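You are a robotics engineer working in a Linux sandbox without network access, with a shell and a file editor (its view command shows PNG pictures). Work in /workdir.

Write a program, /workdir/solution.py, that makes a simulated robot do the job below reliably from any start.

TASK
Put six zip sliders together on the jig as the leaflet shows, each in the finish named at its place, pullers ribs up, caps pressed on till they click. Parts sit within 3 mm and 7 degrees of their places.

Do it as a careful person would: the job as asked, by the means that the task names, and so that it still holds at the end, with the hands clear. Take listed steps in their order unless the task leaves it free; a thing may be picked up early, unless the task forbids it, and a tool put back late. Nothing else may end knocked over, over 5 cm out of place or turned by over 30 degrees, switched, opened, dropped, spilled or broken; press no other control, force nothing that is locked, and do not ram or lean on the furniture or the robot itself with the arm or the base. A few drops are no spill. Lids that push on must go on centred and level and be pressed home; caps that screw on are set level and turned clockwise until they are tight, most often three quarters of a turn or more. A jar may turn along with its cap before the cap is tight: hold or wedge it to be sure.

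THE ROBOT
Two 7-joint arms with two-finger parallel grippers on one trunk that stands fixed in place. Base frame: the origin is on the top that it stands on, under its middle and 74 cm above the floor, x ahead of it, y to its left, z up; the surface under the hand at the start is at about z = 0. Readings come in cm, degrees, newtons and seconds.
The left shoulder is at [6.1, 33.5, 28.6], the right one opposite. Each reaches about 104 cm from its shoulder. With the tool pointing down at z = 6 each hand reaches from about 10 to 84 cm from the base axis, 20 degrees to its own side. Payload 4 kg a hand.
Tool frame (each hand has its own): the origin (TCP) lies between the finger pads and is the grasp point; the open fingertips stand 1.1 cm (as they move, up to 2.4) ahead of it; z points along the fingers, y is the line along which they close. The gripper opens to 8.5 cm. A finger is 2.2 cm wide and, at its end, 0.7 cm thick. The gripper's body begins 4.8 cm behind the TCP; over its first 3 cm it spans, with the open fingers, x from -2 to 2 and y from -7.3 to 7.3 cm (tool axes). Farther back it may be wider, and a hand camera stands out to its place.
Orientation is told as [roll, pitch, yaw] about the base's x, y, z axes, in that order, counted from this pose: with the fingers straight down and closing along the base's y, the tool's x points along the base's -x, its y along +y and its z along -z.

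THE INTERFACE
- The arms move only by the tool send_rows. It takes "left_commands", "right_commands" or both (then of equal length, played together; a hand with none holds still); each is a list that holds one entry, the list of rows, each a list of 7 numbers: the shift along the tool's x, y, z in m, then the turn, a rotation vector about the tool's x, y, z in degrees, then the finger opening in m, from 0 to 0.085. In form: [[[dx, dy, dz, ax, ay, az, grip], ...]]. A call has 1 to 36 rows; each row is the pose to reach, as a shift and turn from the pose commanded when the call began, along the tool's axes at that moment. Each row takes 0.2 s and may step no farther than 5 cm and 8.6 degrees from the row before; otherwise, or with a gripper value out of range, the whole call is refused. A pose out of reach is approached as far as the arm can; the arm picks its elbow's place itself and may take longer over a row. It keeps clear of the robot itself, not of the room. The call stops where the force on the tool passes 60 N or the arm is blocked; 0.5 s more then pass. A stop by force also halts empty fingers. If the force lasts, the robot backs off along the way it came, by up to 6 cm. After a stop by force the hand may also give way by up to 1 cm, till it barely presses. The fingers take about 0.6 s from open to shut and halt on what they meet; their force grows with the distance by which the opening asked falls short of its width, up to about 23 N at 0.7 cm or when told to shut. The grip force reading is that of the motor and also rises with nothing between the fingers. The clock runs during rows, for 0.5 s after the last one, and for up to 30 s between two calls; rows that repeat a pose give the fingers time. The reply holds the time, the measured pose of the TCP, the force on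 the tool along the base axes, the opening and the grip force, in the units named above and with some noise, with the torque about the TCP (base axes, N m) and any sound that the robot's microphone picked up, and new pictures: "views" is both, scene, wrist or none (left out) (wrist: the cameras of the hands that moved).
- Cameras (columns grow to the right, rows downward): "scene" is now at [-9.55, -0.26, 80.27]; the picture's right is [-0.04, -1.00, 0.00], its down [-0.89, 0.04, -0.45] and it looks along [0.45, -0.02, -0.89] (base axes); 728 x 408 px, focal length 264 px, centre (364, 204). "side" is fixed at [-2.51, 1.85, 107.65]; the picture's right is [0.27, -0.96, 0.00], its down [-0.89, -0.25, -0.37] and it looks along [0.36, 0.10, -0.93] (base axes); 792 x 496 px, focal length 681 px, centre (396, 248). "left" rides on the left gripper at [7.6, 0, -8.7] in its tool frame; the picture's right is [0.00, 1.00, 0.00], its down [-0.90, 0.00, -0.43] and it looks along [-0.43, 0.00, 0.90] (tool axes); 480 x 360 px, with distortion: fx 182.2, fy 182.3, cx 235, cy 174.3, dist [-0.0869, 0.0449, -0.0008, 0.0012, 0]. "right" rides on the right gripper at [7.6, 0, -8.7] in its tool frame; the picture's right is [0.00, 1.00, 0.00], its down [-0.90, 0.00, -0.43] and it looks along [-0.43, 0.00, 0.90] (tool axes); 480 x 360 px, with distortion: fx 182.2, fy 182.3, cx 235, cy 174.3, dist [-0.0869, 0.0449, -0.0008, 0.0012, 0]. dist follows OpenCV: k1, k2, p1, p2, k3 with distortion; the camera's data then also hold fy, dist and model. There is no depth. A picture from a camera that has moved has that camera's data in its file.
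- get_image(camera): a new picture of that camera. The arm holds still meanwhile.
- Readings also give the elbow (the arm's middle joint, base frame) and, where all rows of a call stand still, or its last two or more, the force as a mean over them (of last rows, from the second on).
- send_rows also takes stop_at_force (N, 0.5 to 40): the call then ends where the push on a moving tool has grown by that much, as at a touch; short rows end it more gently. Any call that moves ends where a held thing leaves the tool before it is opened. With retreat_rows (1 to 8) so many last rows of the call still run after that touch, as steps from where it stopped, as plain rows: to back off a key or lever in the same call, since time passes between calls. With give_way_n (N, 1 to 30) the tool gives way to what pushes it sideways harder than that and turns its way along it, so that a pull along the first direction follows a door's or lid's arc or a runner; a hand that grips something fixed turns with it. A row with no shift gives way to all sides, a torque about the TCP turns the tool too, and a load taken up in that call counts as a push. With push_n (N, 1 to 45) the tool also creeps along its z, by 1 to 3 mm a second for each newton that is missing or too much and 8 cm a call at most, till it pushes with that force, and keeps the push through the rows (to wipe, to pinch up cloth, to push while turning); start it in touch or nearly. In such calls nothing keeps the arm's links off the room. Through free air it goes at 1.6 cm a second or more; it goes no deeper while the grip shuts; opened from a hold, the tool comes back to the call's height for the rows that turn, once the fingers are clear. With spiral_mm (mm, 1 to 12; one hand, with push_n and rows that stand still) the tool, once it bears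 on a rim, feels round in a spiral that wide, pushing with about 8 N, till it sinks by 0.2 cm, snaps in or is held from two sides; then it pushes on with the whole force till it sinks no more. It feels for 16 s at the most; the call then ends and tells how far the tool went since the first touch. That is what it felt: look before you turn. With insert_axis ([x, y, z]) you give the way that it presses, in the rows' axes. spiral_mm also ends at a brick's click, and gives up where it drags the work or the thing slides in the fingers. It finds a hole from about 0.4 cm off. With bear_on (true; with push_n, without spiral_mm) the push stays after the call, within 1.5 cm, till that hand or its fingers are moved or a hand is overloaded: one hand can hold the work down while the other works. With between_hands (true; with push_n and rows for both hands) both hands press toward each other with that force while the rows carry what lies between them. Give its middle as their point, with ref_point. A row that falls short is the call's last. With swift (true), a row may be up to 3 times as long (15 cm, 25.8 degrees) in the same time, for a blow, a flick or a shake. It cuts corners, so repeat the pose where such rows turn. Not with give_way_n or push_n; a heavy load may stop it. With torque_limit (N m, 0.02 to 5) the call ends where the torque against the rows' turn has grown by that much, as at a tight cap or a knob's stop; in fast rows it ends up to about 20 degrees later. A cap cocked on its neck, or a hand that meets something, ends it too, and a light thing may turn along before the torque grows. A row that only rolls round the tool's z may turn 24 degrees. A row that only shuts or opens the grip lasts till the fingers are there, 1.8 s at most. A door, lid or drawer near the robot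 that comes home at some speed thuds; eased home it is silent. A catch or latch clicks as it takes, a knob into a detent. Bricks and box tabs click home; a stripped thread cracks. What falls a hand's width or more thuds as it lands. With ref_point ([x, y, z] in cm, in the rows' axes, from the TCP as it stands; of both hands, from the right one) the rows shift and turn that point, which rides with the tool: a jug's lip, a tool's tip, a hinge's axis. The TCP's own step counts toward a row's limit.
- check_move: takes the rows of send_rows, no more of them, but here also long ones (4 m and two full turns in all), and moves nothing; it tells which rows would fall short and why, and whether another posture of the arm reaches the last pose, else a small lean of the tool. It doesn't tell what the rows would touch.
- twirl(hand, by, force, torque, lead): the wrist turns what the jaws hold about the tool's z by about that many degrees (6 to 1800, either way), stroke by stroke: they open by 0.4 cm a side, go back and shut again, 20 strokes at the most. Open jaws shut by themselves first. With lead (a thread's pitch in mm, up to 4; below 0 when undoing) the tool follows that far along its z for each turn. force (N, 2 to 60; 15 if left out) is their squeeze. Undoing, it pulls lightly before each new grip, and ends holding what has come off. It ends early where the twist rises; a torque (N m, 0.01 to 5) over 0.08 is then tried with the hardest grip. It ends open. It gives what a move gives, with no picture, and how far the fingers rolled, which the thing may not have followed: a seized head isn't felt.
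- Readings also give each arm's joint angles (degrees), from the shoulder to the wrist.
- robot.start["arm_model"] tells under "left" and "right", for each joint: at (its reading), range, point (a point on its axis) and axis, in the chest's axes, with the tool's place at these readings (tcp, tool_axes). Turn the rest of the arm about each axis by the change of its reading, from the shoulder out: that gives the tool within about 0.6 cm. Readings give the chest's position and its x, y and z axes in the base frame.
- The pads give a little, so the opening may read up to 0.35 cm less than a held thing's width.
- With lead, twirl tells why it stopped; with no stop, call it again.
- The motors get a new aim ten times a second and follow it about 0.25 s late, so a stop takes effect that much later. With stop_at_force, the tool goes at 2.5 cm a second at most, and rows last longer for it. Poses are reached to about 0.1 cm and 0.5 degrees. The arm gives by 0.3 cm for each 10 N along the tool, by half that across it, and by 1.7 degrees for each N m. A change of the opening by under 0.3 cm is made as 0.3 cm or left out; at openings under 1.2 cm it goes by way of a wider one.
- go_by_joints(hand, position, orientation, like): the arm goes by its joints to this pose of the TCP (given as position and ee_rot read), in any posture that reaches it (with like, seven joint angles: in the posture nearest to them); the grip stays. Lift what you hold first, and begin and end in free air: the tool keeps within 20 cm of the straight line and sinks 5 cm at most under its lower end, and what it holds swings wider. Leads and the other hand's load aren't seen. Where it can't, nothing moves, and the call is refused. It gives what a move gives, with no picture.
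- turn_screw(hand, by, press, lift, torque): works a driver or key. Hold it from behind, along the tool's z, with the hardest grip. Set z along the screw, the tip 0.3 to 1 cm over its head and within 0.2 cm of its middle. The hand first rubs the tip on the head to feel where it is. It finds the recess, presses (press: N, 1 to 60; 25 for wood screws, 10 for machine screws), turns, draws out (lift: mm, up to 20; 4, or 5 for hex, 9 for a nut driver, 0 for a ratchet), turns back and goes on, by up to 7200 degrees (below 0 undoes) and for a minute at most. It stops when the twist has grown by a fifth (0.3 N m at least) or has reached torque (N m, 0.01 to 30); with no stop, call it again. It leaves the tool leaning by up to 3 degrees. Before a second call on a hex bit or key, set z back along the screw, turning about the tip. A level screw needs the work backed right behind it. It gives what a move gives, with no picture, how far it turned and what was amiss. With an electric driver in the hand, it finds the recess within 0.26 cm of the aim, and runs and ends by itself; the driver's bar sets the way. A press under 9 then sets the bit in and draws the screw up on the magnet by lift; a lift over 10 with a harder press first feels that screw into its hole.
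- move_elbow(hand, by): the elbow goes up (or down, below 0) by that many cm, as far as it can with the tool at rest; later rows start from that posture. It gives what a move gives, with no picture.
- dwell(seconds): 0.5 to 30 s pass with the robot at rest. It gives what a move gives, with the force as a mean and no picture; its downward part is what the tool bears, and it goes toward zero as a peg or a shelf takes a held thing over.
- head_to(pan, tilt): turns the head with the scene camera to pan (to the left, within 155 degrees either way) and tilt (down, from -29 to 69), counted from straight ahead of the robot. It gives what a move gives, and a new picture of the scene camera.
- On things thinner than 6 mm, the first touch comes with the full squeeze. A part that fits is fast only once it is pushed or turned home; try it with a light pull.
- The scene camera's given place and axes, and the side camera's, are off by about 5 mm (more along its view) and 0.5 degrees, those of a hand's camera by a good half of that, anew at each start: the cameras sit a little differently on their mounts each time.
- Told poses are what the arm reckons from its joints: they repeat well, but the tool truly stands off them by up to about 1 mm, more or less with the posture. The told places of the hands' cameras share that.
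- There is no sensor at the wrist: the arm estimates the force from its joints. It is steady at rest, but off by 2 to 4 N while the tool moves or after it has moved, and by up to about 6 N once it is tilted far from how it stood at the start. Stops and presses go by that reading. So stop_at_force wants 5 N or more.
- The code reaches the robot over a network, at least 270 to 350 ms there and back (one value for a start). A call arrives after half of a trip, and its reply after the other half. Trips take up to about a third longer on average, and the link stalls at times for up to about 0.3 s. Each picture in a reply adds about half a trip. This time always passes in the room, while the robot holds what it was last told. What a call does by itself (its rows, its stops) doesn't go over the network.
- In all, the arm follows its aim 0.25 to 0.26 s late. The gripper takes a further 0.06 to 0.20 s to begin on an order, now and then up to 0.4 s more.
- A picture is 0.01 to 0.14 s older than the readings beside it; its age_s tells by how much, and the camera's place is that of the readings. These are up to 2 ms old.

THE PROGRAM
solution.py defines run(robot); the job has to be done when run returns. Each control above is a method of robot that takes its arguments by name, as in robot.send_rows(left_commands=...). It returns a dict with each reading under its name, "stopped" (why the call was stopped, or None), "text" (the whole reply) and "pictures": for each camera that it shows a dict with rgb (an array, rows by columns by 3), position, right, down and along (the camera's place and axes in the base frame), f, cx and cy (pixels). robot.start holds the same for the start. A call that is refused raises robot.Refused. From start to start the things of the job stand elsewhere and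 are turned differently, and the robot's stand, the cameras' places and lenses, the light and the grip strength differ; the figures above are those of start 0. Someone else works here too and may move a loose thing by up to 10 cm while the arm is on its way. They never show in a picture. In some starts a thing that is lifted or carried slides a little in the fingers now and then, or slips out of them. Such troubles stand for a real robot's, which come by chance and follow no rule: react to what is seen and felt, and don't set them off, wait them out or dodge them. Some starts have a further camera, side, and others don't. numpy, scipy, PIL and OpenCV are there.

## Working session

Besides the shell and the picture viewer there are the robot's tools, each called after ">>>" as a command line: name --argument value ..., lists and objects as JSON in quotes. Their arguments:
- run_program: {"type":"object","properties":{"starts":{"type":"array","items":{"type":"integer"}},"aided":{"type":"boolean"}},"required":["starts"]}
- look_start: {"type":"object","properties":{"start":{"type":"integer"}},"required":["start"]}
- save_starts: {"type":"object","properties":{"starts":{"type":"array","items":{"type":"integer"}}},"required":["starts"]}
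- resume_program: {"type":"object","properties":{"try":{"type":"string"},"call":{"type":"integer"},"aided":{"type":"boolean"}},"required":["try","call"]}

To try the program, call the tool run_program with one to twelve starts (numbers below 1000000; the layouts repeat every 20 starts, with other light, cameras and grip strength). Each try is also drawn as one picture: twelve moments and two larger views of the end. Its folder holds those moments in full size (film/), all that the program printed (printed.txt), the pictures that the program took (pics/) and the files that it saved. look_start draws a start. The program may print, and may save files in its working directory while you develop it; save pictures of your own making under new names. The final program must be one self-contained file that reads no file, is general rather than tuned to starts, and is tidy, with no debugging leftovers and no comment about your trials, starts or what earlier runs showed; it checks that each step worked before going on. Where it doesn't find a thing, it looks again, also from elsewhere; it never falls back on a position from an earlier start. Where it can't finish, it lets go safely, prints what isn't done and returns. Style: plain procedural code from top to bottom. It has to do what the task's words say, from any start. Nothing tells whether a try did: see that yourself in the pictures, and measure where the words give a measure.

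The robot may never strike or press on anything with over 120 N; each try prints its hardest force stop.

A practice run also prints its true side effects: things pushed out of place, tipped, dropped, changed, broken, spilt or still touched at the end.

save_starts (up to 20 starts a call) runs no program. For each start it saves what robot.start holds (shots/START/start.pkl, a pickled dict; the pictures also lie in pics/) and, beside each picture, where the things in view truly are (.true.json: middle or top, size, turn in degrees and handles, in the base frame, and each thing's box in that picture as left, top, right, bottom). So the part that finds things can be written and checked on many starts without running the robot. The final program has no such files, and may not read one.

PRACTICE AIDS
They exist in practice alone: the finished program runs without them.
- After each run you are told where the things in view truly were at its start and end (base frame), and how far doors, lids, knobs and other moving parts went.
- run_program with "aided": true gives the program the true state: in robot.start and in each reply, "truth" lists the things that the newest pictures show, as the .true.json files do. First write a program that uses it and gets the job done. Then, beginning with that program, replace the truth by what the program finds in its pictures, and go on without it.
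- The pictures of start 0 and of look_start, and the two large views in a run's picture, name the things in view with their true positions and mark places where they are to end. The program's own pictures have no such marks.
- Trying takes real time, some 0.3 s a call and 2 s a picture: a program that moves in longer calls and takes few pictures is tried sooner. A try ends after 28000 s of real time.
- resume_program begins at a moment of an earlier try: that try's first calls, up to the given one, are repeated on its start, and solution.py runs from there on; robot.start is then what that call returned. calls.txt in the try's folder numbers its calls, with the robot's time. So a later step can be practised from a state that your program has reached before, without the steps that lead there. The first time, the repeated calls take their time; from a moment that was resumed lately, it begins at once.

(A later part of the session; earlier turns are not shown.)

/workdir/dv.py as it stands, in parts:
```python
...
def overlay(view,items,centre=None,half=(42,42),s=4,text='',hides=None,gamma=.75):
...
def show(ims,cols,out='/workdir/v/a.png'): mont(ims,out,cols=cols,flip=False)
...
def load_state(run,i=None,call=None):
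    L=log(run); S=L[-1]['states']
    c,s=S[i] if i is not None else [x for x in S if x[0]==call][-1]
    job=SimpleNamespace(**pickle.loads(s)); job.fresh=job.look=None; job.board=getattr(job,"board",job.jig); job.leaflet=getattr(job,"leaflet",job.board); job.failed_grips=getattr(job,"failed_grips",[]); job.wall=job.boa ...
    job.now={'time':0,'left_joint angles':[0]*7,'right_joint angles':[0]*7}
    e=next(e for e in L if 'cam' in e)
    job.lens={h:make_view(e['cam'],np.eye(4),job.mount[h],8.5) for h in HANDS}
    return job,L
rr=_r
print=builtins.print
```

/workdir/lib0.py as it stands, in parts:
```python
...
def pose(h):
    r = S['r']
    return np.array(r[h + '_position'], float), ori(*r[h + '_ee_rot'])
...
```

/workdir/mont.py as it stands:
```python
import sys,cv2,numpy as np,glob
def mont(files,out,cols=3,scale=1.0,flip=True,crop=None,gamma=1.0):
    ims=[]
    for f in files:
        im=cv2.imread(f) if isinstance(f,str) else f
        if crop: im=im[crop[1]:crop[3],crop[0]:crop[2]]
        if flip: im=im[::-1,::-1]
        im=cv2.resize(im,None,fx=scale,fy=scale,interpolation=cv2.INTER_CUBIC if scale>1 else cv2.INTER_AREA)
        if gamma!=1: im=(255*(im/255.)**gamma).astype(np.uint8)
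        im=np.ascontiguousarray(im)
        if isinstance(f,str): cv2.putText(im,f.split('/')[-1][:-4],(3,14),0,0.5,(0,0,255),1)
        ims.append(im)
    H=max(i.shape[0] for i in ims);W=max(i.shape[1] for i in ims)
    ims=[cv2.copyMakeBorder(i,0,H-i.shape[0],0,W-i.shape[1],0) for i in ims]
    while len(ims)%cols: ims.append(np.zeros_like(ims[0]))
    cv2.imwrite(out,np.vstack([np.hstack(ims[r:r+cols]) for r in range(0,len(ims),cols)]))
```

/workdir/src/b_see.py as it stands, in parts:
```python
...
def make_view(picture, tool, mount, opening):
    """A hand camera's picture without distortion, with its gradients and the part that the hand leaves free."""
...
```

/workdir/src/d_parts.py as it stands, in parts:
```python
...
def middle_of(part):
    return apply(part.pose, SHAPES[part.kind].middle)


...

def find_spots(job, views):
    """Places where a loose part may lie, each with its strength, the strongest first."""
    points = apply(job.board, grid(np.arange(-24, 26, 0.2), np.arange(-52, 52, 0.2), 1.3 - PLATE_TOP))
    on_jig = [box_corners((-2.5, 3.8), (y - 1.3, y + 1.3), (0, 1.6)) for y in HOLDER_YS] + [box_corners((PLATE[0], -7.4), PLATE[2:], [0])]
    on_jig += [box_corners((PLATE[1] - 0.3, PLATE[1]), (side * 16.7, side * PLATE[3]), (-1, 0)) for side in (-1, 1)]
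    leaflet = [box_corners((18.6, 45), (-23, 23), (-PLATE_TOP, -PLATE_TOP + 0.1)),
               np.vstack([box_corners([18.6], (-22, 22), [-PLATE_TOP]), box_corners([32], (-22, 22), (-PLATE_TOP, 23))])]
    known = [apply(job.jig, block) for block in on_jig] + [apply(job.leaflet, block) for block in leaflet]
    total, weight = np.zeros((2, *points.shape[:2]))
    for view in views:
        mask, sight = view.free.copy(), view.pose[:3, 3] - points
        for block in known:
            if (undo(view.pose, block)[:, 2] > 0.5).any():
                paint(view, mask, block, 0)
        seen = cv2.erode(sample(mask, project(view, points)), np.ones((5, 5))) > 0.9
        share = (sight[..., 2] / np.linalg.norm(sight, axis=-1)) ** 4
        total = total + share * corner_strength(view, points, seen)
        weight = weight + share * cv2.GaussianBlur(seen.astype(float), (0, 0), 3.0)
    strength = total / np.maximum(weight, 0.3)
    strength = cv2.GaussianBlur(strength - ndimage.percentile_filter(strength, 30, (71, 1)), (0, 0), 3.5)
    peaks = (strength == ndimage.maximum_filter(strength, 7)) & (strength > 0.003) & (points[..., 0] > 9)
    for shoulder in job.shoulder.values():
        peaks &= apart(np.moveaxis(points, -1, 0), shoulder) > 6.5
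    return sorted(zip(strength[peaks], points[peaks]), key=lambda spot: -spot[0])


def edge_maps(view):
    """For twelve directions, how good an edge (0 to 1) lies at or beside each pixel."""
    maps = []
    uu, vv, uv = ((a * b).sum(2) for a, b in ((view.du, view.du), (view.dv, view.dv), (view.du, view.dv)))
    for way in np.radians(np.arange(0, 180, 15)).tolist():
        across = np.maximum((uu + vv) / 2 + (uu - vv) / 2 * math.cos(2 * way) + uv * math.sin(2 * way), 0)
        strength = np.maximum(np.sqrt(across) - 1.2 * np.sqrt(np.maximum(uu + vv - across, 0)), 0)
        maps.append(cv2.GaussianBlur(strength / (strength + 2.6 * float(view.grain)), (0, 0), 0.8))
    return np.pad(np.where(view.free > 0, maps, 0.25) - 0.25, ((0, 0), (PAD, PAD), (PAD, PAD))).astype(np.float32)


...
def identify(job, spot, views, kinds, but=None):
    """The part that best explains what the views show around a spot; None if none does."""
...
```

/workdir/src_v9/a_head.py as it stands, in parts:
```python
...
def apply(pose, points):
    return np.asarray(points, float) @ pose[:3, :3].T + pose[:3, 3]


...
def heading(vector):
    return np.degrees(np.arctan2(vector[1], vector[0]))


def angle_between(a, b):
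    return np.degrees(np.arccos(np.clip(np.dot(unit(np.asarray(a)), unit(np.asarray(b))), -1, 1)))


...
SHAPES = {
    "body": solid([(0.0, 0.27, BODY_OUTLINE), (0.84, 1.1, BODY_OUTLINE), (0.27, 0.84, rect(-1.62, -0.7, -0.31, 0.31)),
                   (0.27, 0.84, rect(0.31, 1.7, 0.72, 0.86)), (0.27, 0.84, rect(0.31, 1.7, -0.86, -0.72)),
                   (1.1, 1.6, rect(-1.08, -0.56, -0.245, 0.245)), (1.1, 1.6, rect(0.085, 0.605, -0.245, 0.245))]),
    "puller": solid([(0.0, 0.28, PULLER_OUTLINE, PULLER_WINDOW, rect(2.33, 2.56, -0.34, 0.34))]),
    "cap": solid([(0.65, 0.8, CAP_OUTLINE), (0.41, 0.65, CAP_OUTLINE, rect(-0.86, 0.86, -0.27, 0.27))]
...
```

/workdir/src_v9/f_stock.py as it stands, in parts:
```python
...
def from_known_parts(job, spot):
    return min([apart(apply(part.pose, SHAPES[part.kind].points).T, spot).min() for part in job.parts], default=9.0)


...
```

```bash
cd /workdir && sed -n '1,31p;83,122p' runs/042_start254/dev.txt | cut -c1-190; echo ......; sed -n '255,470p;507,600p' runs/042_start254/dev.txt | grep -v 'examine.*None' | cut -c1-190
```

```text
  by joints left [124.6, -18.9, 136.1, 107.2, 15.3, 60.1, -14.8]
14.0 {'gold': 0.9, 'silver': 0.39, 'black': 0.33}
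8.399999999999999 {'gold': 0.38, 'silver': 0.51, 'black': 0.84}
2.8 {'gold': 0.49, 'silver': 0.86, 'black': 0.5}
-2.8 {'gold': 0.36, 'silver': 0.5, 'black': 0.83}
-8.399999999999999 {'gold': 0.45, 'silver': 0.85, 'black': 0.47}
-14.0 {'gold': 0.87, 'silver': 0.36, 'black': 0.28}
  examine p16 [39.6, 41.6] black body [40.37, 41.69, 0.79] y-2 t0 flat s7.3 tr2.4 [0.77, 0.57, 0.76] [0.1, -1.2] 
  examine p19 [29.4, 40.2] gold body [28.26, 39.25, 0.8] y44 t0 flat s8.1 tr2.3 [0.82, 0.65, 0.58] [1.6, -0.5] 
  examine p22 [47.3, 34.5] silver body [48.3, 33.49, 1.7] y140 t0 flat s7.0 tr1.9 [0.71, 0.74, 0.58] [0.1, 0.1] 
  examine p25 [41.5, 31.2] black body [40.84, 30.41, 1.68] y-137 t0 flat s7.5 tr2.4 [0.66, 0.64, 0.65] [0.1, -1.0] 
  examine p28 [23.1, 29.8] gold body [22.94, 29.15, 1.7] y70 t0 flat s8.6 tr2.4 [0.63, 0.68, 0.7] [1.4, -0.4] 
  examine p31 [33.3, 28.4] silver body [33.49, 26.96, 1.7] y99 t0 flat s9.2 tr2.6 [0.74, 0.83, 0.63] [0.1, 0.2] 
  examine p34 [42.7, 16.4] silver puller [44.55, 16.62, 1.9] y2 t0 flat s11.7 tr2.8 [0.81, 0.66, 0.64] [0.1, 0.4, 'ribs', 2.7] 
  examine p37 [43.0, 11.1] gold puller [44.51, 11.17, 1.91] y-4 t0 flat s5.8 tr1.4 [0.52, 0.51, 0.55] [1.5, -0.2, 'ribs', 3.5] 
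  examine p40 [46.6, 6.1] black puller [44.57, 6.18, 1.91] y1 t0 flat s7.5 tr2.1 [0.58, 0.64, 0.5] [0.1, -0.7, 'ribs', 4.3] 
  examine p43 [43.0, 0.5] gold puller [44.52, 0.84, 1.94] y-2 t0 flat s5.2 tr1.2 [0.48, 0.48, 0.57] [1.6, -0.2, 'ribs', 3.5] 
  examine p46 [42.8, -4.3] silver puller [44.56, -4.16, 1.91] y3 t0 flat s11.7 tr2.8 [0.79, 0.67, 0.6] [0.1, 0.4, 'ribs', 2.5] 
  examine p49 [43.6, -10.5] black puller [44.59, -9.6, 1.91] y-2 t0 flat s8.5 tr2.1 [0.63, 0.59, 0.52] [0.1, -1.0, 'ribs', 2.1] 
  examine p52 [29.9, -17.0] black cap [29.62, -17.08, 1.3] y44 t0 flat s2.6 tr1.7 [0.47, 0.61, 0.75] [0.1, -0.9] 
  examine p55 [43.5, -20.7] gold cap [43.75, -20.34, 1.29] y2 t0 flat s2.7 tr1.5 [0.4, 0.64, 0.76] [1.4, -0.3] 
  examine p58 [38.5, -22.6] gold cap [37.95, -22.8, 1.31] y11 t0 flat s3.1 tr1.7 [0.78, 0.52, 0.74] [1.5, -0.3] 
  examine p61 [21.9, -22.8] black cap [21.63, -22.82, 1.3] y-179 t0 flat s2.6 tr1.7 [0.62, 0.63, 0.65] [0.1, -1.0] 
  examine p64 [32.9, -26.2] None
  examine p67 [40.1, 29.6] None
  examine p70 [41.4, 41.6] None
  examine p73 [20.1, -12.6] silver cap [19.64, -11.89, 0.4] y72 t0 flat s3.0 tr1.7 [0.68, 0.49, 0.5] [0.0, 0.3] 
  examine p76 [49.5, -29.3] None
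  examine p79 [36.5, -12.8] black cap [36.89, -10.9, 2.03] y89 t10 LEAN s1.3 tr0.8 [0.18, 0.47, 0.46] [-0.2, -1.1] 
  examine p82 [36.9, 20.4] None
jig [32.81, 3.39, 1.9] leaflet [-0.0, 0.5, -0.0] ['g', 'b', 's', 'b', 's', 'g'] t 375.7 missing {('cap', 'silver')} 17
lost silver body [29.6, 24.3, 4.0]
  examine p113 [30.7, 24.8] silver body [29.7, 24.31, 1.66] y34 t0 flat s9.0 tr2.5 [0.63, 0.83, 0.61] [0.1, 0.3] 
  examine p116 [29.6, 24.3] None
  examine p116 [32.2, 24.3] None
  examine p116 [31.5, 26.1] None
  examine p116 [29.6, 26.9] None
  examine p116 [27.8, 26.1] None
  examine p116 [27.0, 24.3] None
  examine p116 [27.8, 22.5] None
  examine p116 [29.6, 21.7] None
  examine p116 [31.5, 22.5] None
  elbow right [33.3, 21.1, 60.0, 137.9, -32.0, 35.7, -28.0] [19.5, -25.11, 67.58]
  !! call 240 right [31.05, -39.02, 10.96] aim [31.0, -39.1, 11.0] None ['right hand out of reach, approached as far as the arm can: row 1']
  elbow now [10.6, 15.0, 29.4, 137.4, -14.7, 30.1, -49.2] [17.09, -31.6, 69.19]
  examine p129 [23.3, 30.0] None
  examine p132 [40.1, 29.6] None
  examine p135 [21.7, -29.2] None
  examine p138 [24.7, -13.4] None
  examine p138 [24.7, -10.6] None
  examine p138 [25.1, -14.8] None
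  examine p141 [24.7, -7.8] silver cap [24.55, -9.69, 2.29] y89 t0 flat s2.1 tr0.7 [0.6, 0.48, 0.7] [-0.1, -0.1] 
  examine p141 [24.7, -5.0] silver cap [24.57, -5.78, 2.29] y90 t0 flat s2.1 tr0.6 [0.55, 0.51, 0.34] [-0.1, 0.0] 
  examine p144 [24.7, -2.2] None
  examine p144 [24.8, 0.6] None
  examine p147 [24.8, 3.4] None
  examine p147 [24.8, 6.2] None
  examine p150 [24.8, 9.0] None
  examine p150 [24.8, 11.8] None
  examine p153 [24.8, 14.6] None
  examine p153 [24.8, 17.4] None
  examine p156 [24.8, 20.2] None
  examine p156 [24.9, 21.4] None
  examine p159 [30.2, -13.4] None
  examine p159 [30.3, -10.6] None
  examine p159 [33.0, -13.4] None
  examine p159 [33.1, -10.6] None
  examine p162 [30.3, -7.8] None
  examine p162 [30.3, -5.0] silver cap [31.54, -5.11, 2.79] y180 t1 LEAN s1.1 tr0.6 [0.4, 0.55, 0.04] [0.1, 0.3] 
  examine p162 [33.1, -7.8] None
  examine p162 [33.1, -5.0] None
......
PLAN t1506 c564 3 black cap [21.63, -22.82, 1.3] y-179 t0 left w0.9 o2.5 cost 1.3 lean 0 FIT
  check 0.09 [0.77]
  shut c570 [21.66, -22.87, 3.5] F [-0.1, 0.1, 0.6] w 0.91 
  set (0, 0) 0.13 c577 [30.83, 0.67, 5.73] F [0.0, 1.9, 2.9] w 0.91 
  press 0.10: 0.18 c582 [30.89, 0.65, 6.39] F [-1.9, 2.0, 7.6] w 0.0 
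  press 0.45: 0.16 c583 [30.92, 0.63, 6.35] F [-2.8, 3.3, 14.0] w 0.0 
  !! call 584 ['heard: snap']
  press 0.70: 0.08 c584 [30.91, 0.66, 6.26] F [-3.9, 4.7, 18.0] w 0.0 SNAP
  nudged -4.12 c587 [28.74, 0.63, 5.67] F [-3.5, -0.1, 0.4] w 0.0 
  elbow right [34.4, 21.7, 61.8, 137.7, -33.2, 36.6, -26.7] [19.8, -24.59, 67.5]
  !! call 597 right [31.01, -38.96, 11.0] aim [31.1, -39.0, 11.0] None ['right hand out of reach, approached as far as the arm can: row 1']
  elbow now [17.3, 16.1, 37.8, 137.3, -19.0, 31.5, -44.3] [17.7, -30.09, 68.9]
  examine p325 [24.7, -7.8] silver cap [24.57, -9.59, 2.29] y89 t0 flat s2.1 tr0.6 [0.47, 0.55, 0.81] [-0.1, -0.1] 
  examine p325 [24.7, -5.0] silver cap [24.59, -5.77, 2.28] y89 t0 flat s2.0 tr0.6 [0.43, 0.51, 0.33] [-0.1, 0.0] 
PLAN t1964 c701 5 gold cap [37.95, -22.8, 1.31] y11 t0 right w0.9 o2.5 cost 0.1 lean 0 FIT
  holder [ 0.04 -0.   -0.  ] [0.38 0.33 0.33]
  seat p331 body [0.02, 0.07, 0.0] [-0.0, 0.0, -1.2] s5.8 [0.91, 0.59, 0.6] 
  seat p331 puller [0.07, 0.04, 0.0] [1.8, 2.9, 0.6] s9.4 [0.63, 0.63, 0.63] 
  check 0.15 [0.68]
  !! call 707 right [37.97, -22.84, 4.11] aim [38.0, -22.8, 3.5] stopped in row 3 (right hand): the force on the tool changed by as muc []
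  again p335 [38.0, -22.8] gold cap [37.92, -22.83, 1.32] y11 t0 flat s2.8 tr1.5 [0.77, 0.46, 0.72] [1.5, -0.4] 
PLAN t1993 c713 5 gold cap [37.92, -22.83, 1.32] y11 t0 left w0.9 o2.5 cost 4.0 lean 0 FIT
  holder [0.11 0.04 0.  ] [0.41 0.33 0.3 ]
  seat p338 body [-0.02, 0.04, 0.0] [-0.0, 0.0, -1.7] s5.1 [0.8, 0.69, 0.55] 
  seat p338 puller [0.11, 0.03, 0.01] [0.7, 2.4, 0.4] s10.4 [0.71, 0.68, 0.67] 
  check 0.21 [0.8]
  shut c721 [38.05, -23.03, 4.17] F [0.6, 0.0, 7.3] w 0.0 
  again p342 [37.9, -22.8] gold cap [38.11, -22.88, 1.3] y12 t0 flat s2.2 tr1.2 [0.65, 0.79, 0.61] [1.6, -0.4] 
PLAN t2032 c727 5 gold cap [38.11, -22.88, 1.3] y12 t0 left w0.9 o2.5 cost 6.6 lean 0 FIT
  check 0.09 [0.8]
  shut c731 [38.24, -22.94, 4.17] F [-0.1, 3.4, 9.3] w 0.0 
  again p346 [38.1, -22.9] gold cap [38.19, -23.21, 1.3] y12 t0 flat s3.2 tr1.8 [0.74, 0.68, 0.57] [1.6, -0.4] 
PLAN t2057 c737 5 gold cap [38.19, -23.21, 1.3] y12 t0 left w0.9 o2.5 cost 9.0 lean 0 FIT
  check 0.11 [0.83]
  shut c742 [38.31, -23.36, 4.16] F [-1.0, 1.9, 8.0] w 0.0 
  again p350 [38.2, -23.2] gold cap [38.18, -23.19, 1.3] y9 t0 flat s1.9 tr1.0 [0.46, 0.47, 0.66] [1.6, -0.4] 
PLAN t2086 c748 5 gold cap [38.18, -23.19, 1.3] y9 t0 left w2.1 o3.7 cost 9.5 lean 0 stop [27.19, -2.19, 2.34] y-0 t0
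lost gold cap [38.2, -23.2, 1.3]
  examine p356 [38.5, -23.6] gold cap [38.11, -23.41, 1.3] y21 t0 flat s2.4 tr1.3 [0.64, 0.41, 0.62] [1.5, -0.5] 
PLAN t2114 c756 5 gold cap [38.11, -23.41, 1.3] y21 t0 right w2.1 o3.7 cost 10.2 lean 0 stop [27.19, -2.19, 2.34] y180 t0
  check 0.13 [0.44]
  !! call 759 right [38.18, -23.42, 4.0] aim [38.1, -23.4, 3.5] stopped in row 3 (right hand): the force on the tool changed by as muc []
  again p360 [38.1, -23.4] gold cap [38.1, -23.3, 1.31] y13 t0 flat s2.4 tr1.4 [0.47, 0.74, 0.53] [1.4, -0.4] 
PLAN t2135 c765 5 gold cap [38.1, -23.3, 1.31] y13 t0 right w2.1 o3.7 cost 10.2 lean 0 stop [27.19, -2.19, 2.34] y-0 t0
  check 0.12 [0.53]
  shut c770 [37.98, -23.06, 3.52] F [1.2, 0.0, 0.4] w 2.13 
  put down c773 [27.18, -1.81, 4.53] F [1.7, -1.4, -0.1] w 2.13 
  again p364 [27.2, -2.1] gold cap [27.19, -2.03, 2.31] y-2 t0 flat s2.1 tr1.2 [0.38, 0.6, 0.6] [1.3, -0.2] 
PLAN t2168 c778 5 gold cap [27.19, -2.03, 2.31] y-2 t0 right w0.9 o2.5 cost 0.3 lean 0 FIT
  holder [ 0.05  0.01 -0.  ] [0.43 0.25 0.35]
  seat p367 body [0.02, 0.05, 0.0] [-0.0, 0.0, -2.3] s6.2 [0.91, 0.63, 0.69] 
  seat p367 puller [0.06, 0.05, 0.0] [1.8, 2.4, 0.5] s9.5 [0.66, 0.62, 0.62] 
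  check 0.12 [0.4]
  shut c785 [27.15, -1.99, 4.55] F [0.8, -0.3, -1.3] w 1.85 
  again p371 [27.2, -2.0] gold cap [27.17, -1.62, 2.31] y177 t0 flat s3.5 tr2.0 [0.8, 0.68, 0.74] [1.3, -0.2] 
PLAN t2202 c790 4 silver cap [24.57, -9.59, 2.29] y89 t0 right w0.9 o2.5 cost 1.2 lean 0 FIT
  holder [-0.02  0.02 -0.  ] [0.46 0.44 0.5 ]
  seat p374 body [-0.02, 0.02, 0.0] [-0.0, -0.0, 0.6] s4.8 [0.51, 0.69, 0.71] 
  seat p374 puller [0.11, -0.02, 0.02] [-1.0, 0.4, 0.3] s9.0 [0.72, 0.65, 0.52] 
  check 0.13 [0.76]
  shut c797 [24.62, -9.57, 4.41] F [0.0, -0.6, -1.7] w 0.0 
  again p378 [24.6, -9.6] None
lost silver cap [24.6, -9.6, 2.3]
  seat p415 cap [0.09, 0.11, 0.0] [-0.2, 3.1, -1.4] s0.4 [0.27, 0.34, 0.16] 
  jig share [0.41 0.54 0.68]
  seat p449 cap [0.39, 0.06, 0.3] [-0.5, 0.2, -2.6] s0.2 [0.3, 0.4, 0.39] 
  elbow left [-62.3, 44.8, -62.7, 124.0, 46.1, 57.0, 69.5] [18.82, 59.31, 58.78]
  !! call 896 left [31.09, 43.32, 8.11] aim [31.1, 43.3, 8.1] None ['left hand out of reach, approached as far as the arm can: row 1']
  elbow now [-21.9, 26.8, -2.0, 125.4, 4.3, 40.0, 116.6] [23.4, 40.59, 66.11]
  elbow right [-23.9, 37.9, -69.5, 138.9, 58.4, 42.9, 49.3] [28.8, -44.11, 62.21]
  !! call 925 right [28.27, -22.62, 8.43] aim [28.3, -22.6, 8.4] None ['right hand out of reach, approached as far as the arm can: row 1']
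  elbow now [25.1, 17.9, 0.1, 140.5, 0.8, 21.6, 114.3] [17.91, -28.01, 68.59]
PLAN t2687 c927 5 gold cap [27.17, -1.62, 2.31] y177 t0 right w0.9 o2.5 cost 1.8 lean 0 FIT
  check 0.1 [0.79]
  shut c931 [27.2, -1.6, 4.6] F [-0.3, 0.3, 0.1] w 1.85 
  again p486 [27.2, -1.6] gold cap [27.26, -1.16, 2.31] y-4 t0 flat s3.0 tr1.7 [0.67, 0.62, 0.7] [1.5, -0.3] 
PLAN t2717 c936 5 gold cap [27.26, -1.16, 2.31] y-4 t0 right w0.9 o2.5 cost 6.3 lean 0 FIT
  check 0.13 [0.7]
  shut c940 [27.21, -1.17, 4.54] F [2.0, 0.5, -0.6] w 1.85 
  again p490 [27.3, -1.2] gold cap [27.23, -0.76, 2.31] y176 t0 flat s3.3 tr1.8 [0.58, 0.74, 0.74] [1.5, -0.3] 
PLAN t2744 c945 5 gold cap [27.23, -0.76, 2.31] y176 t0 right w0.9 o2.5 cost 7.8 lean 0 FIT
  check 0.1 [0.81]
  shut c950 [27.17, -0.75, 4.48] F [0.5, -1.2, 0.1] w 1.85 
  again p494 [27.2, -0.8] gold cap [27.29, -0.33, 2.32] y-4 t0 flat s2.7 tr1.5 [0.69, 0.6, 0.63] [1.5, -0.3] 
PLAN t2776 c955 5 gold cap [27.29, -0.33, 2.32] y-4 t0 right w0.9 o2.5 cost 6.3 lean 0 FIT
  check 0.09 [0.71]
  shut c959 [27.37, -0.22, 4.83] F [0.5, -1.6, 6.0] w 1.85 
  again p498 [27.3, -0.3] gold cap [27.31, 0.21, 2.31] y175 t0 flat s3.2 tr1.8 [0.58, 0.73, 0.73] [1.5, -0.3] 
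PLAN t2804 c964 5 gold cap [27.31, 0.21, 2.31] y175 t0 right w0.9 o2.5 cost 7.7 lean 0 FIT
  check 0.12 [0.82]
  shut c969 [27.37, 0.25, 4.79] F [0.7, -0.9, 3.8] w 1.85 
  again p502 [27.3, 0.2] gold cap [27.41, 0.68, 2.31] y-5 t0 flat s3.1 tr1.7 [0.67, 0.6, 0.74] [1.6, -0.3] 
PLAN t2837 c974 5 gold cap [27.41, 0.68, 2.31] y-5 t0 right w0.9 o2.5 cost 6.3 lean 0 FIT
  check 0.1 [0.65]
  shut c978 [27.44, 0.76, 4.83] F [1.2, -0.9, 5.1] w 1.85 
  again p506 [27.4, 0.7] gold cap [27.42, 1.19, 2.31] y175 t0 flat s3.2 tr1.8 [0.63, 0.72, 0.66] [1.5, -0.3] 
PLAN t2865 c983 5 gold cap [27.42, 1.19, 2.31] y175 t0 right w0.9 o2.5 cost 7.7 lean 0 FIT
  check 0.12 [0.84]
  shut c988 [27.5, 1.25, 4.81] F [1.3, -1.4, 5.2] w 1.85 
  again p510 [27.4, 1.2] gold cap [27.55, 1.72, 2.32] y-5 t0 flat s2.7 tr1.5 [0.64, 0.57, 0.68] [1.5, -0.3] 
PLAN t2897 c993 5 gold cap [27.55, 1.72, 2.32] y-5 t0 right w0.9 o2.5 cost 6.4 lean 0 FIT
  check 0.08 [0.64]
PLAN t3122 c1054 5 gold cap [27.51, 2.18, 2.3] y174 t0 right w0.9 o2.5 cost 7.6 lean 0 FIT
  check 0.13 [0.83]
  shut c1060 [27.55, 2.17, 4.56] F [0.9, -1.8, 0.7] w 1.85 
  elbow right [22.8, 48.2, -56.3, 110.1, 52.1, 51.9, 67.7] [34.89, -21.7, 56.99]
  !! call 1063 right [27.52, 2.27, 7.06] aim [27.6, 2.2, 7.1] None ['right hand out of reach, approached as far as the arm can: row 1']
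  elbow now [48.6, 34.5, -14.0, 111.0, 13.5, 36.0, 102.9] [22.1, -15.61, 63.3]
  again p564 [27.5, 2.2] gold cap [27.65, 2.66, 2.31] y-4 t0 flat s2.9 tr1.6 [0.76, 0.77, 0.71] [1.6, -0.3] 
PLAN t3163 c1066 5 gold cap [27.65, 2.66, 2.31] y-4 t0 right w0.9 o2.5 cost 6.4 lean 0 FIT
  check 0.08 [0.69]
  shut c1070 [27.72, 2.59, 4.54] F [0.2, -1.8, -0.7] w 1.85 
  again p568 [27.6, 2.7] gold cap [27.62, 3.04, 2.32] y175 t0 flat s3.3 tr1.8 [0.71, 0.64, 0.68] [1.4, -0.2] 
PLAN t3191 c1075 5 gold cap [27.62, 3.04, 2.32] y175 t0 right w0.9 o2.5 cost 7.6 lean 0 FIT
  check 0.09 [0.85]
  shut c1080 [27.67, 3.0, 4.51] F [1.2, -2.6, -0.2] w 1.85 
  again p572 [27.6, 3.0] gold cap [27.73, 3.47, 2.3] y-4 t0 flat s2.8 tr1.5 [0.53, 0.83, 0.71] [1.5, -0.3] 
PLAN t3223 c1085 5 gold cap [27.73, 3.47, 2.3] y-4 t0 right w0.9 o2.0 cost 7.0 lean 0 FIT
  check 0.1 [0.73]
  !! call 1088 right [27.63, 3.56, 5.12] aim [27.7, 3.5, 4.5] stopped in row 3 (right hand): the force on the tool changed by as muc []
  again p576 [27.7, 3.5] gold cap [27.71, 3.45, 2.3] y176 t0 flat s2.9 tr1.6 [0.64, 0.69, 0.67] [1.5, -0.2] 
PLAN t3245 c1093 5 gold cap [27.71, 3.45, 2.3] y176 t0 right w0.9 o2.0 cost 8.4 lean 0 FIT
  check 0.1 [0.83]
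  !! call 1097 right [27.67, 3.45, 5.11] aim [27.7, 3.5, 4.5] stopped in row 3 (right hand): the force on the tool changed by as muc []
  again p580 [27.7, 3.5] gold cap [27.78, 3.51, 2.31] y-3 t0 flat s2.8 tr1.5 [0.75, 0.79, 0.69] [1.5, -0.3] 
PLAN t3270 c1102 5 gold cap [27.78, 3.51, 2.31] y-3 t0 right w2.1 o2.7 cost 12.8 lean 0 stop [27.21, 3.41, 2.34] y-0 t0
  check 0.13 [0.61]
  shut c1106 [27.84, 3.54, 4.51] F [0.2, 0.0, -1.1] w 2.13 
  put down c1109 [27.2, 3.48, 4.58] F [0.5, -0.6, 0.0] w 2.13 
  again p584 [27.2, 3.5] gold cap [27.21, 3.45, 2.31] y-2 t0 flat s2.8 tr1.6 [0.41, 0.71, 0.72] [1.4, -0.2] 
PLAN t3296 c1114 5 gold cap [27.21, 3.45, 2.31] y-2 t0 right w0.9 o2.5 cost 11.1 lean 0 stop [27.18, -4.99, 2.34] y-0 t0
  check 0.11 [0.74]
  shut c1118 [26.35, 3.49, 4.55] F [0.1, -0.4, -1.1] w 1.85 
  again p588 [27.2, 3.4] gold cap [27.2, 3.85, 2.31] y178 t0 flat s3.2 tr1.8 [0.63, 0.71, 0.63] [1.4, -0.2] 
PLAN t3324 c1123 5 gold cap [27.2, 3.85, 2.31] y178 t0 right w2.1 o3.7 cost 13.6 lean 0 stop [27.18, -4.99, 2.34] y120 t0
  check 0.09 [0.69]
  shut c1127 [27.18, 3.56, 4.58] F [0.9, -0.8, -1.0] w 2.06 
  put down c1130 [26.86, -5.14, 4.59] F [-0.3, -1.2, -0.6] w 2.06 
  again p592 [27.1, -5.0] gold cap [27.15, -5.04, 2.3] y121 t0 flat s2.8 tr1.5 [0.87, 0.47, 0.71] [1.3, -0.3] 
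PLAN t3353 c1135 4 silver cap [24.47, -9.63, 2.3] y90 t0 left w0.9 o2.5 cost 2.8 lean 0 FIT
  holder [ 0.11  0.04 -0.  ] [0.7  0.35 0.49]
  seat p595 body [-0.03, 0.02, 0.0] [0.0, -0.0, 0.1] s4.0 [0.55, 0.77, 0.53] 
  seat p595 puller [0.1, 0.0, -0.0] [0.1, 0.6, 0.1] s10.1 [0.71, 0.66, 0.52] 
  check 0.12 [0.14]
  again p599 [24.5, -9.6] None
lost silver cap [24.5, -9.6, 2.3]
  elbow right [102.4, 36.2, 59.1, 104.8, -30.6, 71.0, -71.3] [1.4, -8.11, 62.19]
  !! call 1146 right [20.95, 0.37, 15.89] aim [21.0, 0.4, 15.9] None ['right hand out of reach, approached as far as the arm can: row 1']
  elbow now [82.9, 27.6, 27.0, 104.1, -14.4, 63.8, -89.4] [9.0, -13.41, 65.69]
  examine p608 [24.5, -9.6] silver cap [24.61, -9.81, 2.31] y90 t180 LEAN s2.0 tr0.6 [0.5, 0.57, 0.42] [-0.1, 0.0] 
  examine p608 [24.5, -7.0] silver cap [26.31, -5.51, 2.31] y121 t180 LEAN s2.9 tr1.2 [0.51, 0.35, 0.42] [0.1, 0.2] 
PLAN t3415 c1154 4 silver cap [26.31, -5.51, 2.31] y121 t180 left w2.1 o3.7 cost 56.4 lean 40 stop [27.2, 0.61, 3.14] y-90 t110
  check 0.11 [0.73]
  shut c1160 [26.97, -5.21, 4.61] F [0.5, -0.1, -0.8] w 2.13 
  put down c1164 [29.09, 0.55, 4.59] F [-2.3, -0.5, -0.4] w 2.13 
  again p612 [27.2, 0.5] silver cap [27.29, 0.52, 2.32] y89 t90 LEAN s3.3 tr1.2 [0.47, 0.3, 0.51] [0.1, 0.4] 
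PLAN t3462 c1170 4 silver cap [27.29, 0.52, 2.32] y89 t90 left w2.1 o3.7 cost 28.3 lean 20 stop [27.21, 3.41, 3.01] y150 t24
  check 0.03 [0.29]
  again p616 [27.3, 0.5] silver cap [27.29, 0.54, 2.32] y90 t90 LEAN s3.4 tr1.5 [0.55, 0.38, 0.48] [0.1, 0.5] 
PLAN t3483 c1175 4 silver cap [27.29, 0.54, 2.32] y90 t90 left w2.1 o3.7 cost 28.5 lean 20 stop [27.21, 3.41, 3.01] y150 t24
  check 0.07 [0.15]
  shut c1179 [26.77, 0.51, 4.63] F [-0.9, 0.5, 0.7] w 2.13 
  put down c1182 [28.18, 5.1, 4.43] F [-0.1, -1.1, -0.2] w 2.13 
  elbow left [-30.6, 69.2, -67.9, 124.2, 32.5, 29.2, 70.8] [39.2, 53.71, 44.11]
  !! call 1186 left [29.08, 6.61, 7.75] aim [29.1, 6.7, 7.8] None ['left hand out of reach, approached as far as the arm can: row 1']
  elbow now [4.9, 42.5, -9.0, 125.5, -57.8, 45.9, 161.1] [34.29, 31.09, 59.7]
  again p620 [27.2, 3.4] silver cap [27.45, 3.84, 2.3] y150 t0 flat s2.8 tr1.5 [0.55, 0.67, 0.46] [0.1, 0.3] 
PLAN t3524 c1189 4 silver cap [27.45, 3.84, 2.3] y150 t0 right w0.9 o1.5 cost 4.3 lean 0 FIT
  by joints left [30.3, 25.0, 67.9, 107.5, -25.6, 64.9, 27.2]
  holder [ 0.02  0.   -0.  ] [0.42 0.47 0.47]
  seat p623 body [-0.04, 0.06, 0.0] [-0.0, -0.0, 0.2] s3.9 [0.7, 0.51, 0.55] 
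  seat p623 puller [0.1, -0.01, -0.0] [-1.7, 1.2, 0.4] s9.8 [0.69, 0.56, 0.59] 
  check 0.11 [0.65]
  shut c1198 [27.45, 3.82, 4.55] F [1.1, -1.9, 0.1] w 0.91 
  set (0, 0) 0.13 c1205 [30.77, -4.92, 5.78] F [-0.8, -2.3, 2.9] w 0.91 
  press 0.10: 0.14 c1210 [30.78, -4.96, 6.35] F [0.3, -2.5, 4.6] w 0.0 
  press 0.45: 0.12 c1211 [30.78, -4.92, 6.31] F [-0.7, -3.4, 11.3] w 0.0 
  !! call 1212 ['heard: snap']
  press 0.70: 0.00 c1212 [30.78, -4.92, 6.18] F [-1.2, -4.8, 17.5] w 0.0 SNAP
  nudged -4.14 c1215 [28.65, -4.91, 5.63] F [-1.5, -0.4, 0.2] w 0.0 
PLAN t3588 c1216 5 gold cap [27.15, -5.04, 2.3] y121 t0 right w0.9 o1.5 cost 5.9 lean 0 FIT
  check 0.08 [0.82]
  shut c1220 [27.16, -5.07, 4.51] F [0.7, -1.1, -1.1] w 0.91 
  set (0, 0) 0.46 c1226 [30.82, -10.51, 6.07] F [0.7, -0.1, 9.6] w 0.91 
  press 0.10: 0.15 c1231 [30.81, -10.5, 6.36] F [0.0, -2.1, 4.1] w 0.0 
  press 0.45: 0.13 c1232 [30.83, -10.49, 6.32] F [-1.0, -3.2, 11.9] w 0.0 
  !! call 1233 ['heard: snap']
  press 0.70: 0.02 c1233 [30.83, -10.48, 6.2] F [-1.7, -3.5, 18.1] w 0.0 SNAP
  nudged -4.12 c1236 [28.69, -10.55, 5.7] F [-1.8, -0.6, -0.6] w 0.0 
END t 3631.9 calls 1237 pictures 626 cpu 402 MB 458
```

View /workdir/runs/042_start254/film.png

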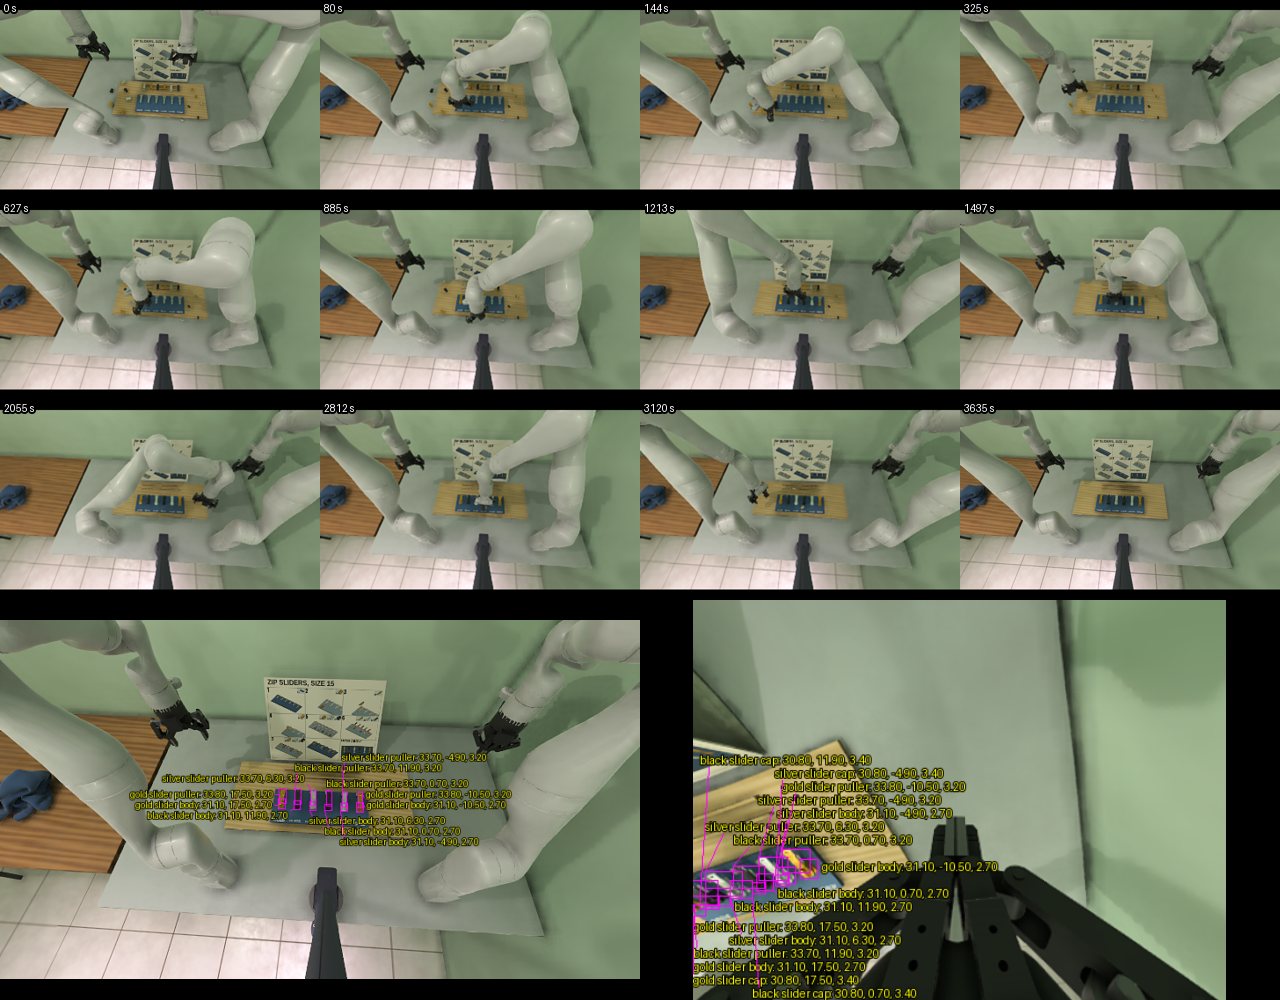

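```bash
cd /workdir && cat > t73.py <<'E'
from dv import *
job,L=load_state('runs/042_start254',call=701)
P=[e for e in L if 'cam' in e]
def V(i): e=P[i]; return make_view(e['cam'],e['tool'],job.mount[e['hand']],e['width'])
ims=[]
for i,c in [(5,(37.9,-22.8,1.3)),(7,(35,-24.8,1.3)),(9,(35,-24.8,1.3)),(56,(37.9,-22.8,1.3)),(57,(37.9,-22.8,1.3)),(58,(37.9,-22.8,1.3)),(62,(35,-24.8,1.3)),(63,(35,-24.8,1.3)),(64,(35,-24.8,1.3)),(333,(37.9,-22.8,1.3)),(334,(37.9,-22.8,1.3)),(335,(37.9,-22.8,1.3)),(369,(27.2,-2,2.3)),(370,(27.2,-2,2.3)),(371,(27.2,-2,2.3))]:
    ims.append(overlay(V(i),[],centre=np.array(c),half=(60,60),s=2,text='p%d %s'%(i,P[i]['hand'])))
show(ims,5)
for k,c in [(58,(37.95,-22.8,1.3)),(335,(37.95,-22.8,1.3)),(371,(27.17,-1.62,2.3))]:
    views=[V(i) for i in (k-2,k-1,k)]
    g=[p for p in job.parts if p.kind=='cap' and p.finish=='gold' and not p.seated][0]
    if k==371: g.pose=identify(job,np.array(c),views,['cap'],g).pose
    for d in ((0,1.2),(0,-1.2),(1.6,0),(-1.6,0)):
        t=time.time(); f=identify(job,np.array(c)+(*d,0),views,['cap'])
        print(k,d,f and (f.finish,rr(middle_of(f)),rr(heading(f.pose[:,0]),0),rr(angle_between(f.pose[:3,2],(0,0,1)),0),rr(f.trust),rr(f.shares),rr(f.colour)),round(time.time()-t,1))
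E
python t73.py
```

```text
58 (0, 1.2) None 0.6
58 (0, -1.2) ('silver', [37.38, -24.67, 1.29], -2.0, 0.0, 1.77, [0.54, 0.63, 0.58], [0.07, 0.23]) 0.5
58 (1.6, 0) None 0.5
58 (-1.6, 0) None 0.5
335 (0, 1.2) None 0.6
335 (0, -1.2) ('silver', [37.36, -24.69, 1.31], -3.0, 0.0, 1.72, [0.46, 0.7, 0.6], [0.08, 0.22]) 0.5
335 (1.6, 0) None 0.5
335 (-1.6, 0) None 0.5
371 (0, 1.2) None 0.8
371 (0, -1.2) None 0.8
371 (1.6, 0) None 1.0
371 (-1.6, 0) None 0.5
```

View /workdir/v/a.png

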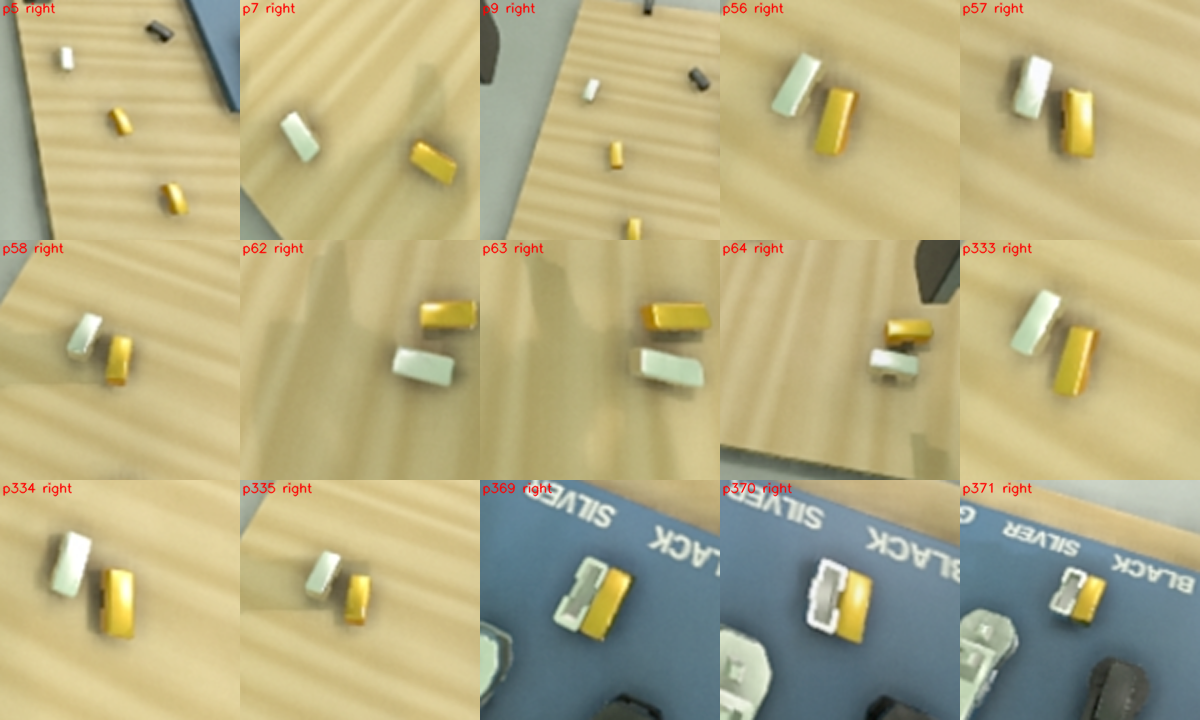

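```bash
cd /workdir && cat > t74.py <<'E'
from dv import *
import inspect
src=open('src/d_parts.py').read()
i=src.index('def find_spots'); j=src.index('def edge_maps')
new=src[i:j].replace('def find_spots','def find_spots2').replace("    total, weight = np.zeros","    known += [apply(part.pose, SHAPES[part.kind].points) for part in job.parts if not part.seated]\n    total, weight = np.zeros")
exec(new)
job,L=load_state('runs/042_start254',call=285)
P=[e for e in L if 'cam' in e]
def V(i): e=P[i]; return make_view(e['cam'],e['tool'],job.mount[e['hand']],e['width'])
print([(i,P[i]['hand'][0],rr(P[i]['tool'][:3,3],0)) for i in range(114,128)])
views=[V(i) for i in range(117,127)]
for f in (find_spots,find_spots2):
    t=time.time(); S=f(job,views)
    print(f.__name__,round(time.time()-t,1),len(S))
    print([(rr(s[:2],1),round(float(k),3),round(float(from_known_parts(job,s)),1)) for k,s in S if from_known_parts(job,s)>0.35][:16])
for run in sorted(glob.glob('runs/042_start*'))[:12:2]:
    job,L=load_state(run,0); P=[e for e in L if 'cam' in e]
    views=[V(i) for i in range(10)]
    for f in (find_spots,find_spots2):
        S=f(job,views)
        print(run,f.__name__,[(rr(s[:2],1),round(float(k),3),round(float(from_known_parts(job,s)),1)) for k,s in S if from_known_parts(job,s)>0.35 and k>0.008][:10])
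E
python t74.py
```

```text
[(114, 'l', [34.0, 33.0, 8.0]), (115, 'l', [25.0, 34.0, 8.0]), (116, 'l', [28.0, 26.0, 8.0]), (117, 'l', [39.0, 41.0, 21.0]), (118, 'l', [31.0, 39.0, 11.0]), (119, 'l', [29.0, 15.0, 14.0]), (120, 'l', [18.0, 9.0, 11.0]), (121, 'l', [42.0, 21.0, 19.0]), (122, 'r', [39.0, -41.0, 21.0]), (123, 'r', [31.0, -39.0, 11.0]), (124, 'r', [29.0, -15.0, 14.0]), (125, 'r', [18.0, -9.0, 11.0]), (126, 'r', [42.0, -21.0, 19.0]), (127, 'r', [20.0, 21.0, 8.0])]
find_spots 0.4 31
[([23.3, 30.0], 0.035, 0.4), ([40.1, 29.6], 0.023, 0.5), ([30.9, 24.8], 0.019, 0.4), ([47.3, 34.3], 0.016, 0.4), ([49.5, -29.3], 0.011, 12.2), ([36.9, 20.4], 0.008, 2.3), ([36.7, -13.4], 0.007, 5.7), ([21.7, -29.2], 0.006, 5.9), ([22.3, 36.0], 0.005, 5.0), ([25.1, -14.8], 0.005, 4.4), ([24.9, 21.4], 0.005, 3.9)]
find_spots2 0.4 25
[([46.4, -10.9], 0.024, 0.4), ([37.7, -24.2], 0.022, 0.9), ([45.4, -5.5], 0.019, 0.5), ([45.2, -0.5], 0.019, 0.4), ([45.0, 4.9], 0.017, 0.4), ([45.2, 2.1], 0.014, 0.5), ([46.7, 17.9], 0.013, 0.4), ([43.9, 17.9], 0.013, 0.5), ([49.5, -29.3], 0.011, 12.2), ([44.9, 15.1], 0.009, 0.6), ([49.1, 35.7], 0.009, 1.4), ([36.9, 20.4], 0.008, 2.3), ([36.7, -13.4], 0.007, 5.7), ([49.5, 31.5], 0.007, 0.5), ([21.7, -29.2], 0.006, 5.9), ([24.9, -14.6], 0.006, 4.7)]
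runs/042_start253 find_spots [([43.4, -9.4], 0.031, 0.4), ([35.5, 11.2], 0.025, 0.4), ([32.9, 15.0], 0.025, 0.5), ([43.3, 10.8], 0.022, 0.5), ([48.5, 17.8], 0.02, 0.4)]
runs/042_start253 find_spots2 [([44.4, -10.2], 0.025, 0.5), ([45.7, 0.4], 0.023, 0.4), ([45.8, -20.4], 0.023, 0.5), ([43.8, -25.8], 0.023, 0.4), ([45.2, -5.2], 0.022, 0.4), ([44.8, -15.4], 0.022, 0.4), ([43.7, 2.8], 0.022, 0.4), ([46.8, -26.0], 0.017, 0.5), ([49.1, 19.2], 0.011, 0.9), ([49.3, -44.0], 0.009, 2.7)]
runs/042_start255 find_spots [([50.2, 22.1], 0.026, 0.5), ([46.4, 16.7], 0.025, 0.4), ([50.0, 24.9], 0.023, 0.4), ([32.8, 24.1], 0.022, 0.5), ([24.4, 13.3], 0.014, 0.4), ([49.4, -39.1], 0.01, 6.0)]
runs/042_start255 find_spots2 [([44.4, -10.5], 0.024, 0.5), ([44.4, -5.3], 0.021, 0.6), ([45.4, -0.3], 0.02, 0.5), ([43.6, -20.9], 0.018, 0.5), ([43.6, 7.9], 0.018, 0.5), ([45.2, 2.3], 0.017, 0.4), ([45.4, 5.3], 0.017, 0.5), ([46.4, 7.9], 0.016, 0.4), ([46.8, -21.1], 0.014, 0.6), ([45.2, -2.5], 0.014, 0.5)]
runs/042_start257 find_spots [([22.1, 16.3], 0.022, 0.4), ([49.4, -39.3], 0.01, 3.7)]
runs/042_start257 find_spots2 [([45.3, -15.5], 0.026, 0.6), ([44.7, -10.5], 0.026, 0.6), ([43.8, -20.9], 0.023, 0.5), ([44.5, -5.1], 0.023, 0.5), ([45.1, -0.1], 0.022, 0.4), ([46.2, -20.9], 0.021, 0.5), ([44.1, 7.9], 0.018, 0.4), ([45.1, 5.5], 0.017, 0.4), ([45.1, 2.5], 0.017, 0.5), ([46.7, 8.1], 0.016, 0.5)]
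runs/042_start259 find_spots [([34.6, 18.6], 0.021, 0.4), ([43.8, 22.6], 0.017, 0.4), ([33.5, 33.8], 0.015, 0.4), ([46.4, 15.2], 0.014, 0.5), ([49.2, -39.2], 0.01, 7.5)]
runs/042_start259 find_spots2 [([45.3, -15.4], 0.025, 0.4), ([45.7, -10.6], 0.024, 0.6), ([44.5, -10.6], 0.024, 0.6), ([45.7, -5.2], 0.023, 0.5), ([44.3, -5.2], 0.023, 0.5), ([45.1, -0.4], 0.022, 0.6), ([46.3, -21.0], 0.022, 0.5), ([43.5, -21.0], 0.021, 0.6), ([43.8, 7.8], 0.017, 0.4), ([45.2, 5.2], 0.016, 0.5)]
runs/042_start261 find_spots [([37.5, 11.4], 0.035, 0.4), ([32.8, 28.4], 0.03, 0.4), ([22.1, 21.3], 0.027, 0.4), ([16.3, -34.7], 0.026, 0.9), ([26.5, 21.6], 0.023, 0.5), ([44.5, -34.2], 0.01, 7.9)]
runs/042_start261 find_spots2 [([38.7, -15.8], 0.018, 0.4), ([40.1, 7.4], 0.018, 0.4), ([40.2, -10.4], 0.017, 0.5), ([39.8, -5.4], 0.017, 0.4), ([38.9, 13.0], 0.016, 0.6), ([40.2, 2.6], 0.016, 0.6), ([41.1, 13.0], 0.016, 0.5), ([40.4, -0.2], 0.015, 0.5), ([40.0, -2.6], 0.014, 0.7), ([40.0, 4.6], 0.014, 0.7)]
runs/042_start263 find_spots [([42.6, 32.4], 0.023, 0.5), ([25.8, 23.9], 0.018, 0.5), ([49.5, -29.4], 0.01, 10.5)]
runs/042_start263 find_spots2 [([43.8, -11.0], 0.026, 0.5), ([45.6, -5.6], 0.023, 0.6), ([46.6, -11.0], 0.02, 0.4), ([44.8, -0.6], 0.02, 0.5), ([33.3, -21.8], 0.016, 2.1), ([45.4, 4.8], 0.016, 0.4), ([44.0, 17.8], 0.015, 0.4), ([45.0, 2.2], 0.014, 0.6), ([46.4, 18.0], 0.013, 0.6), ([44.8, 9.6], 0.011, 0.6)]
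```

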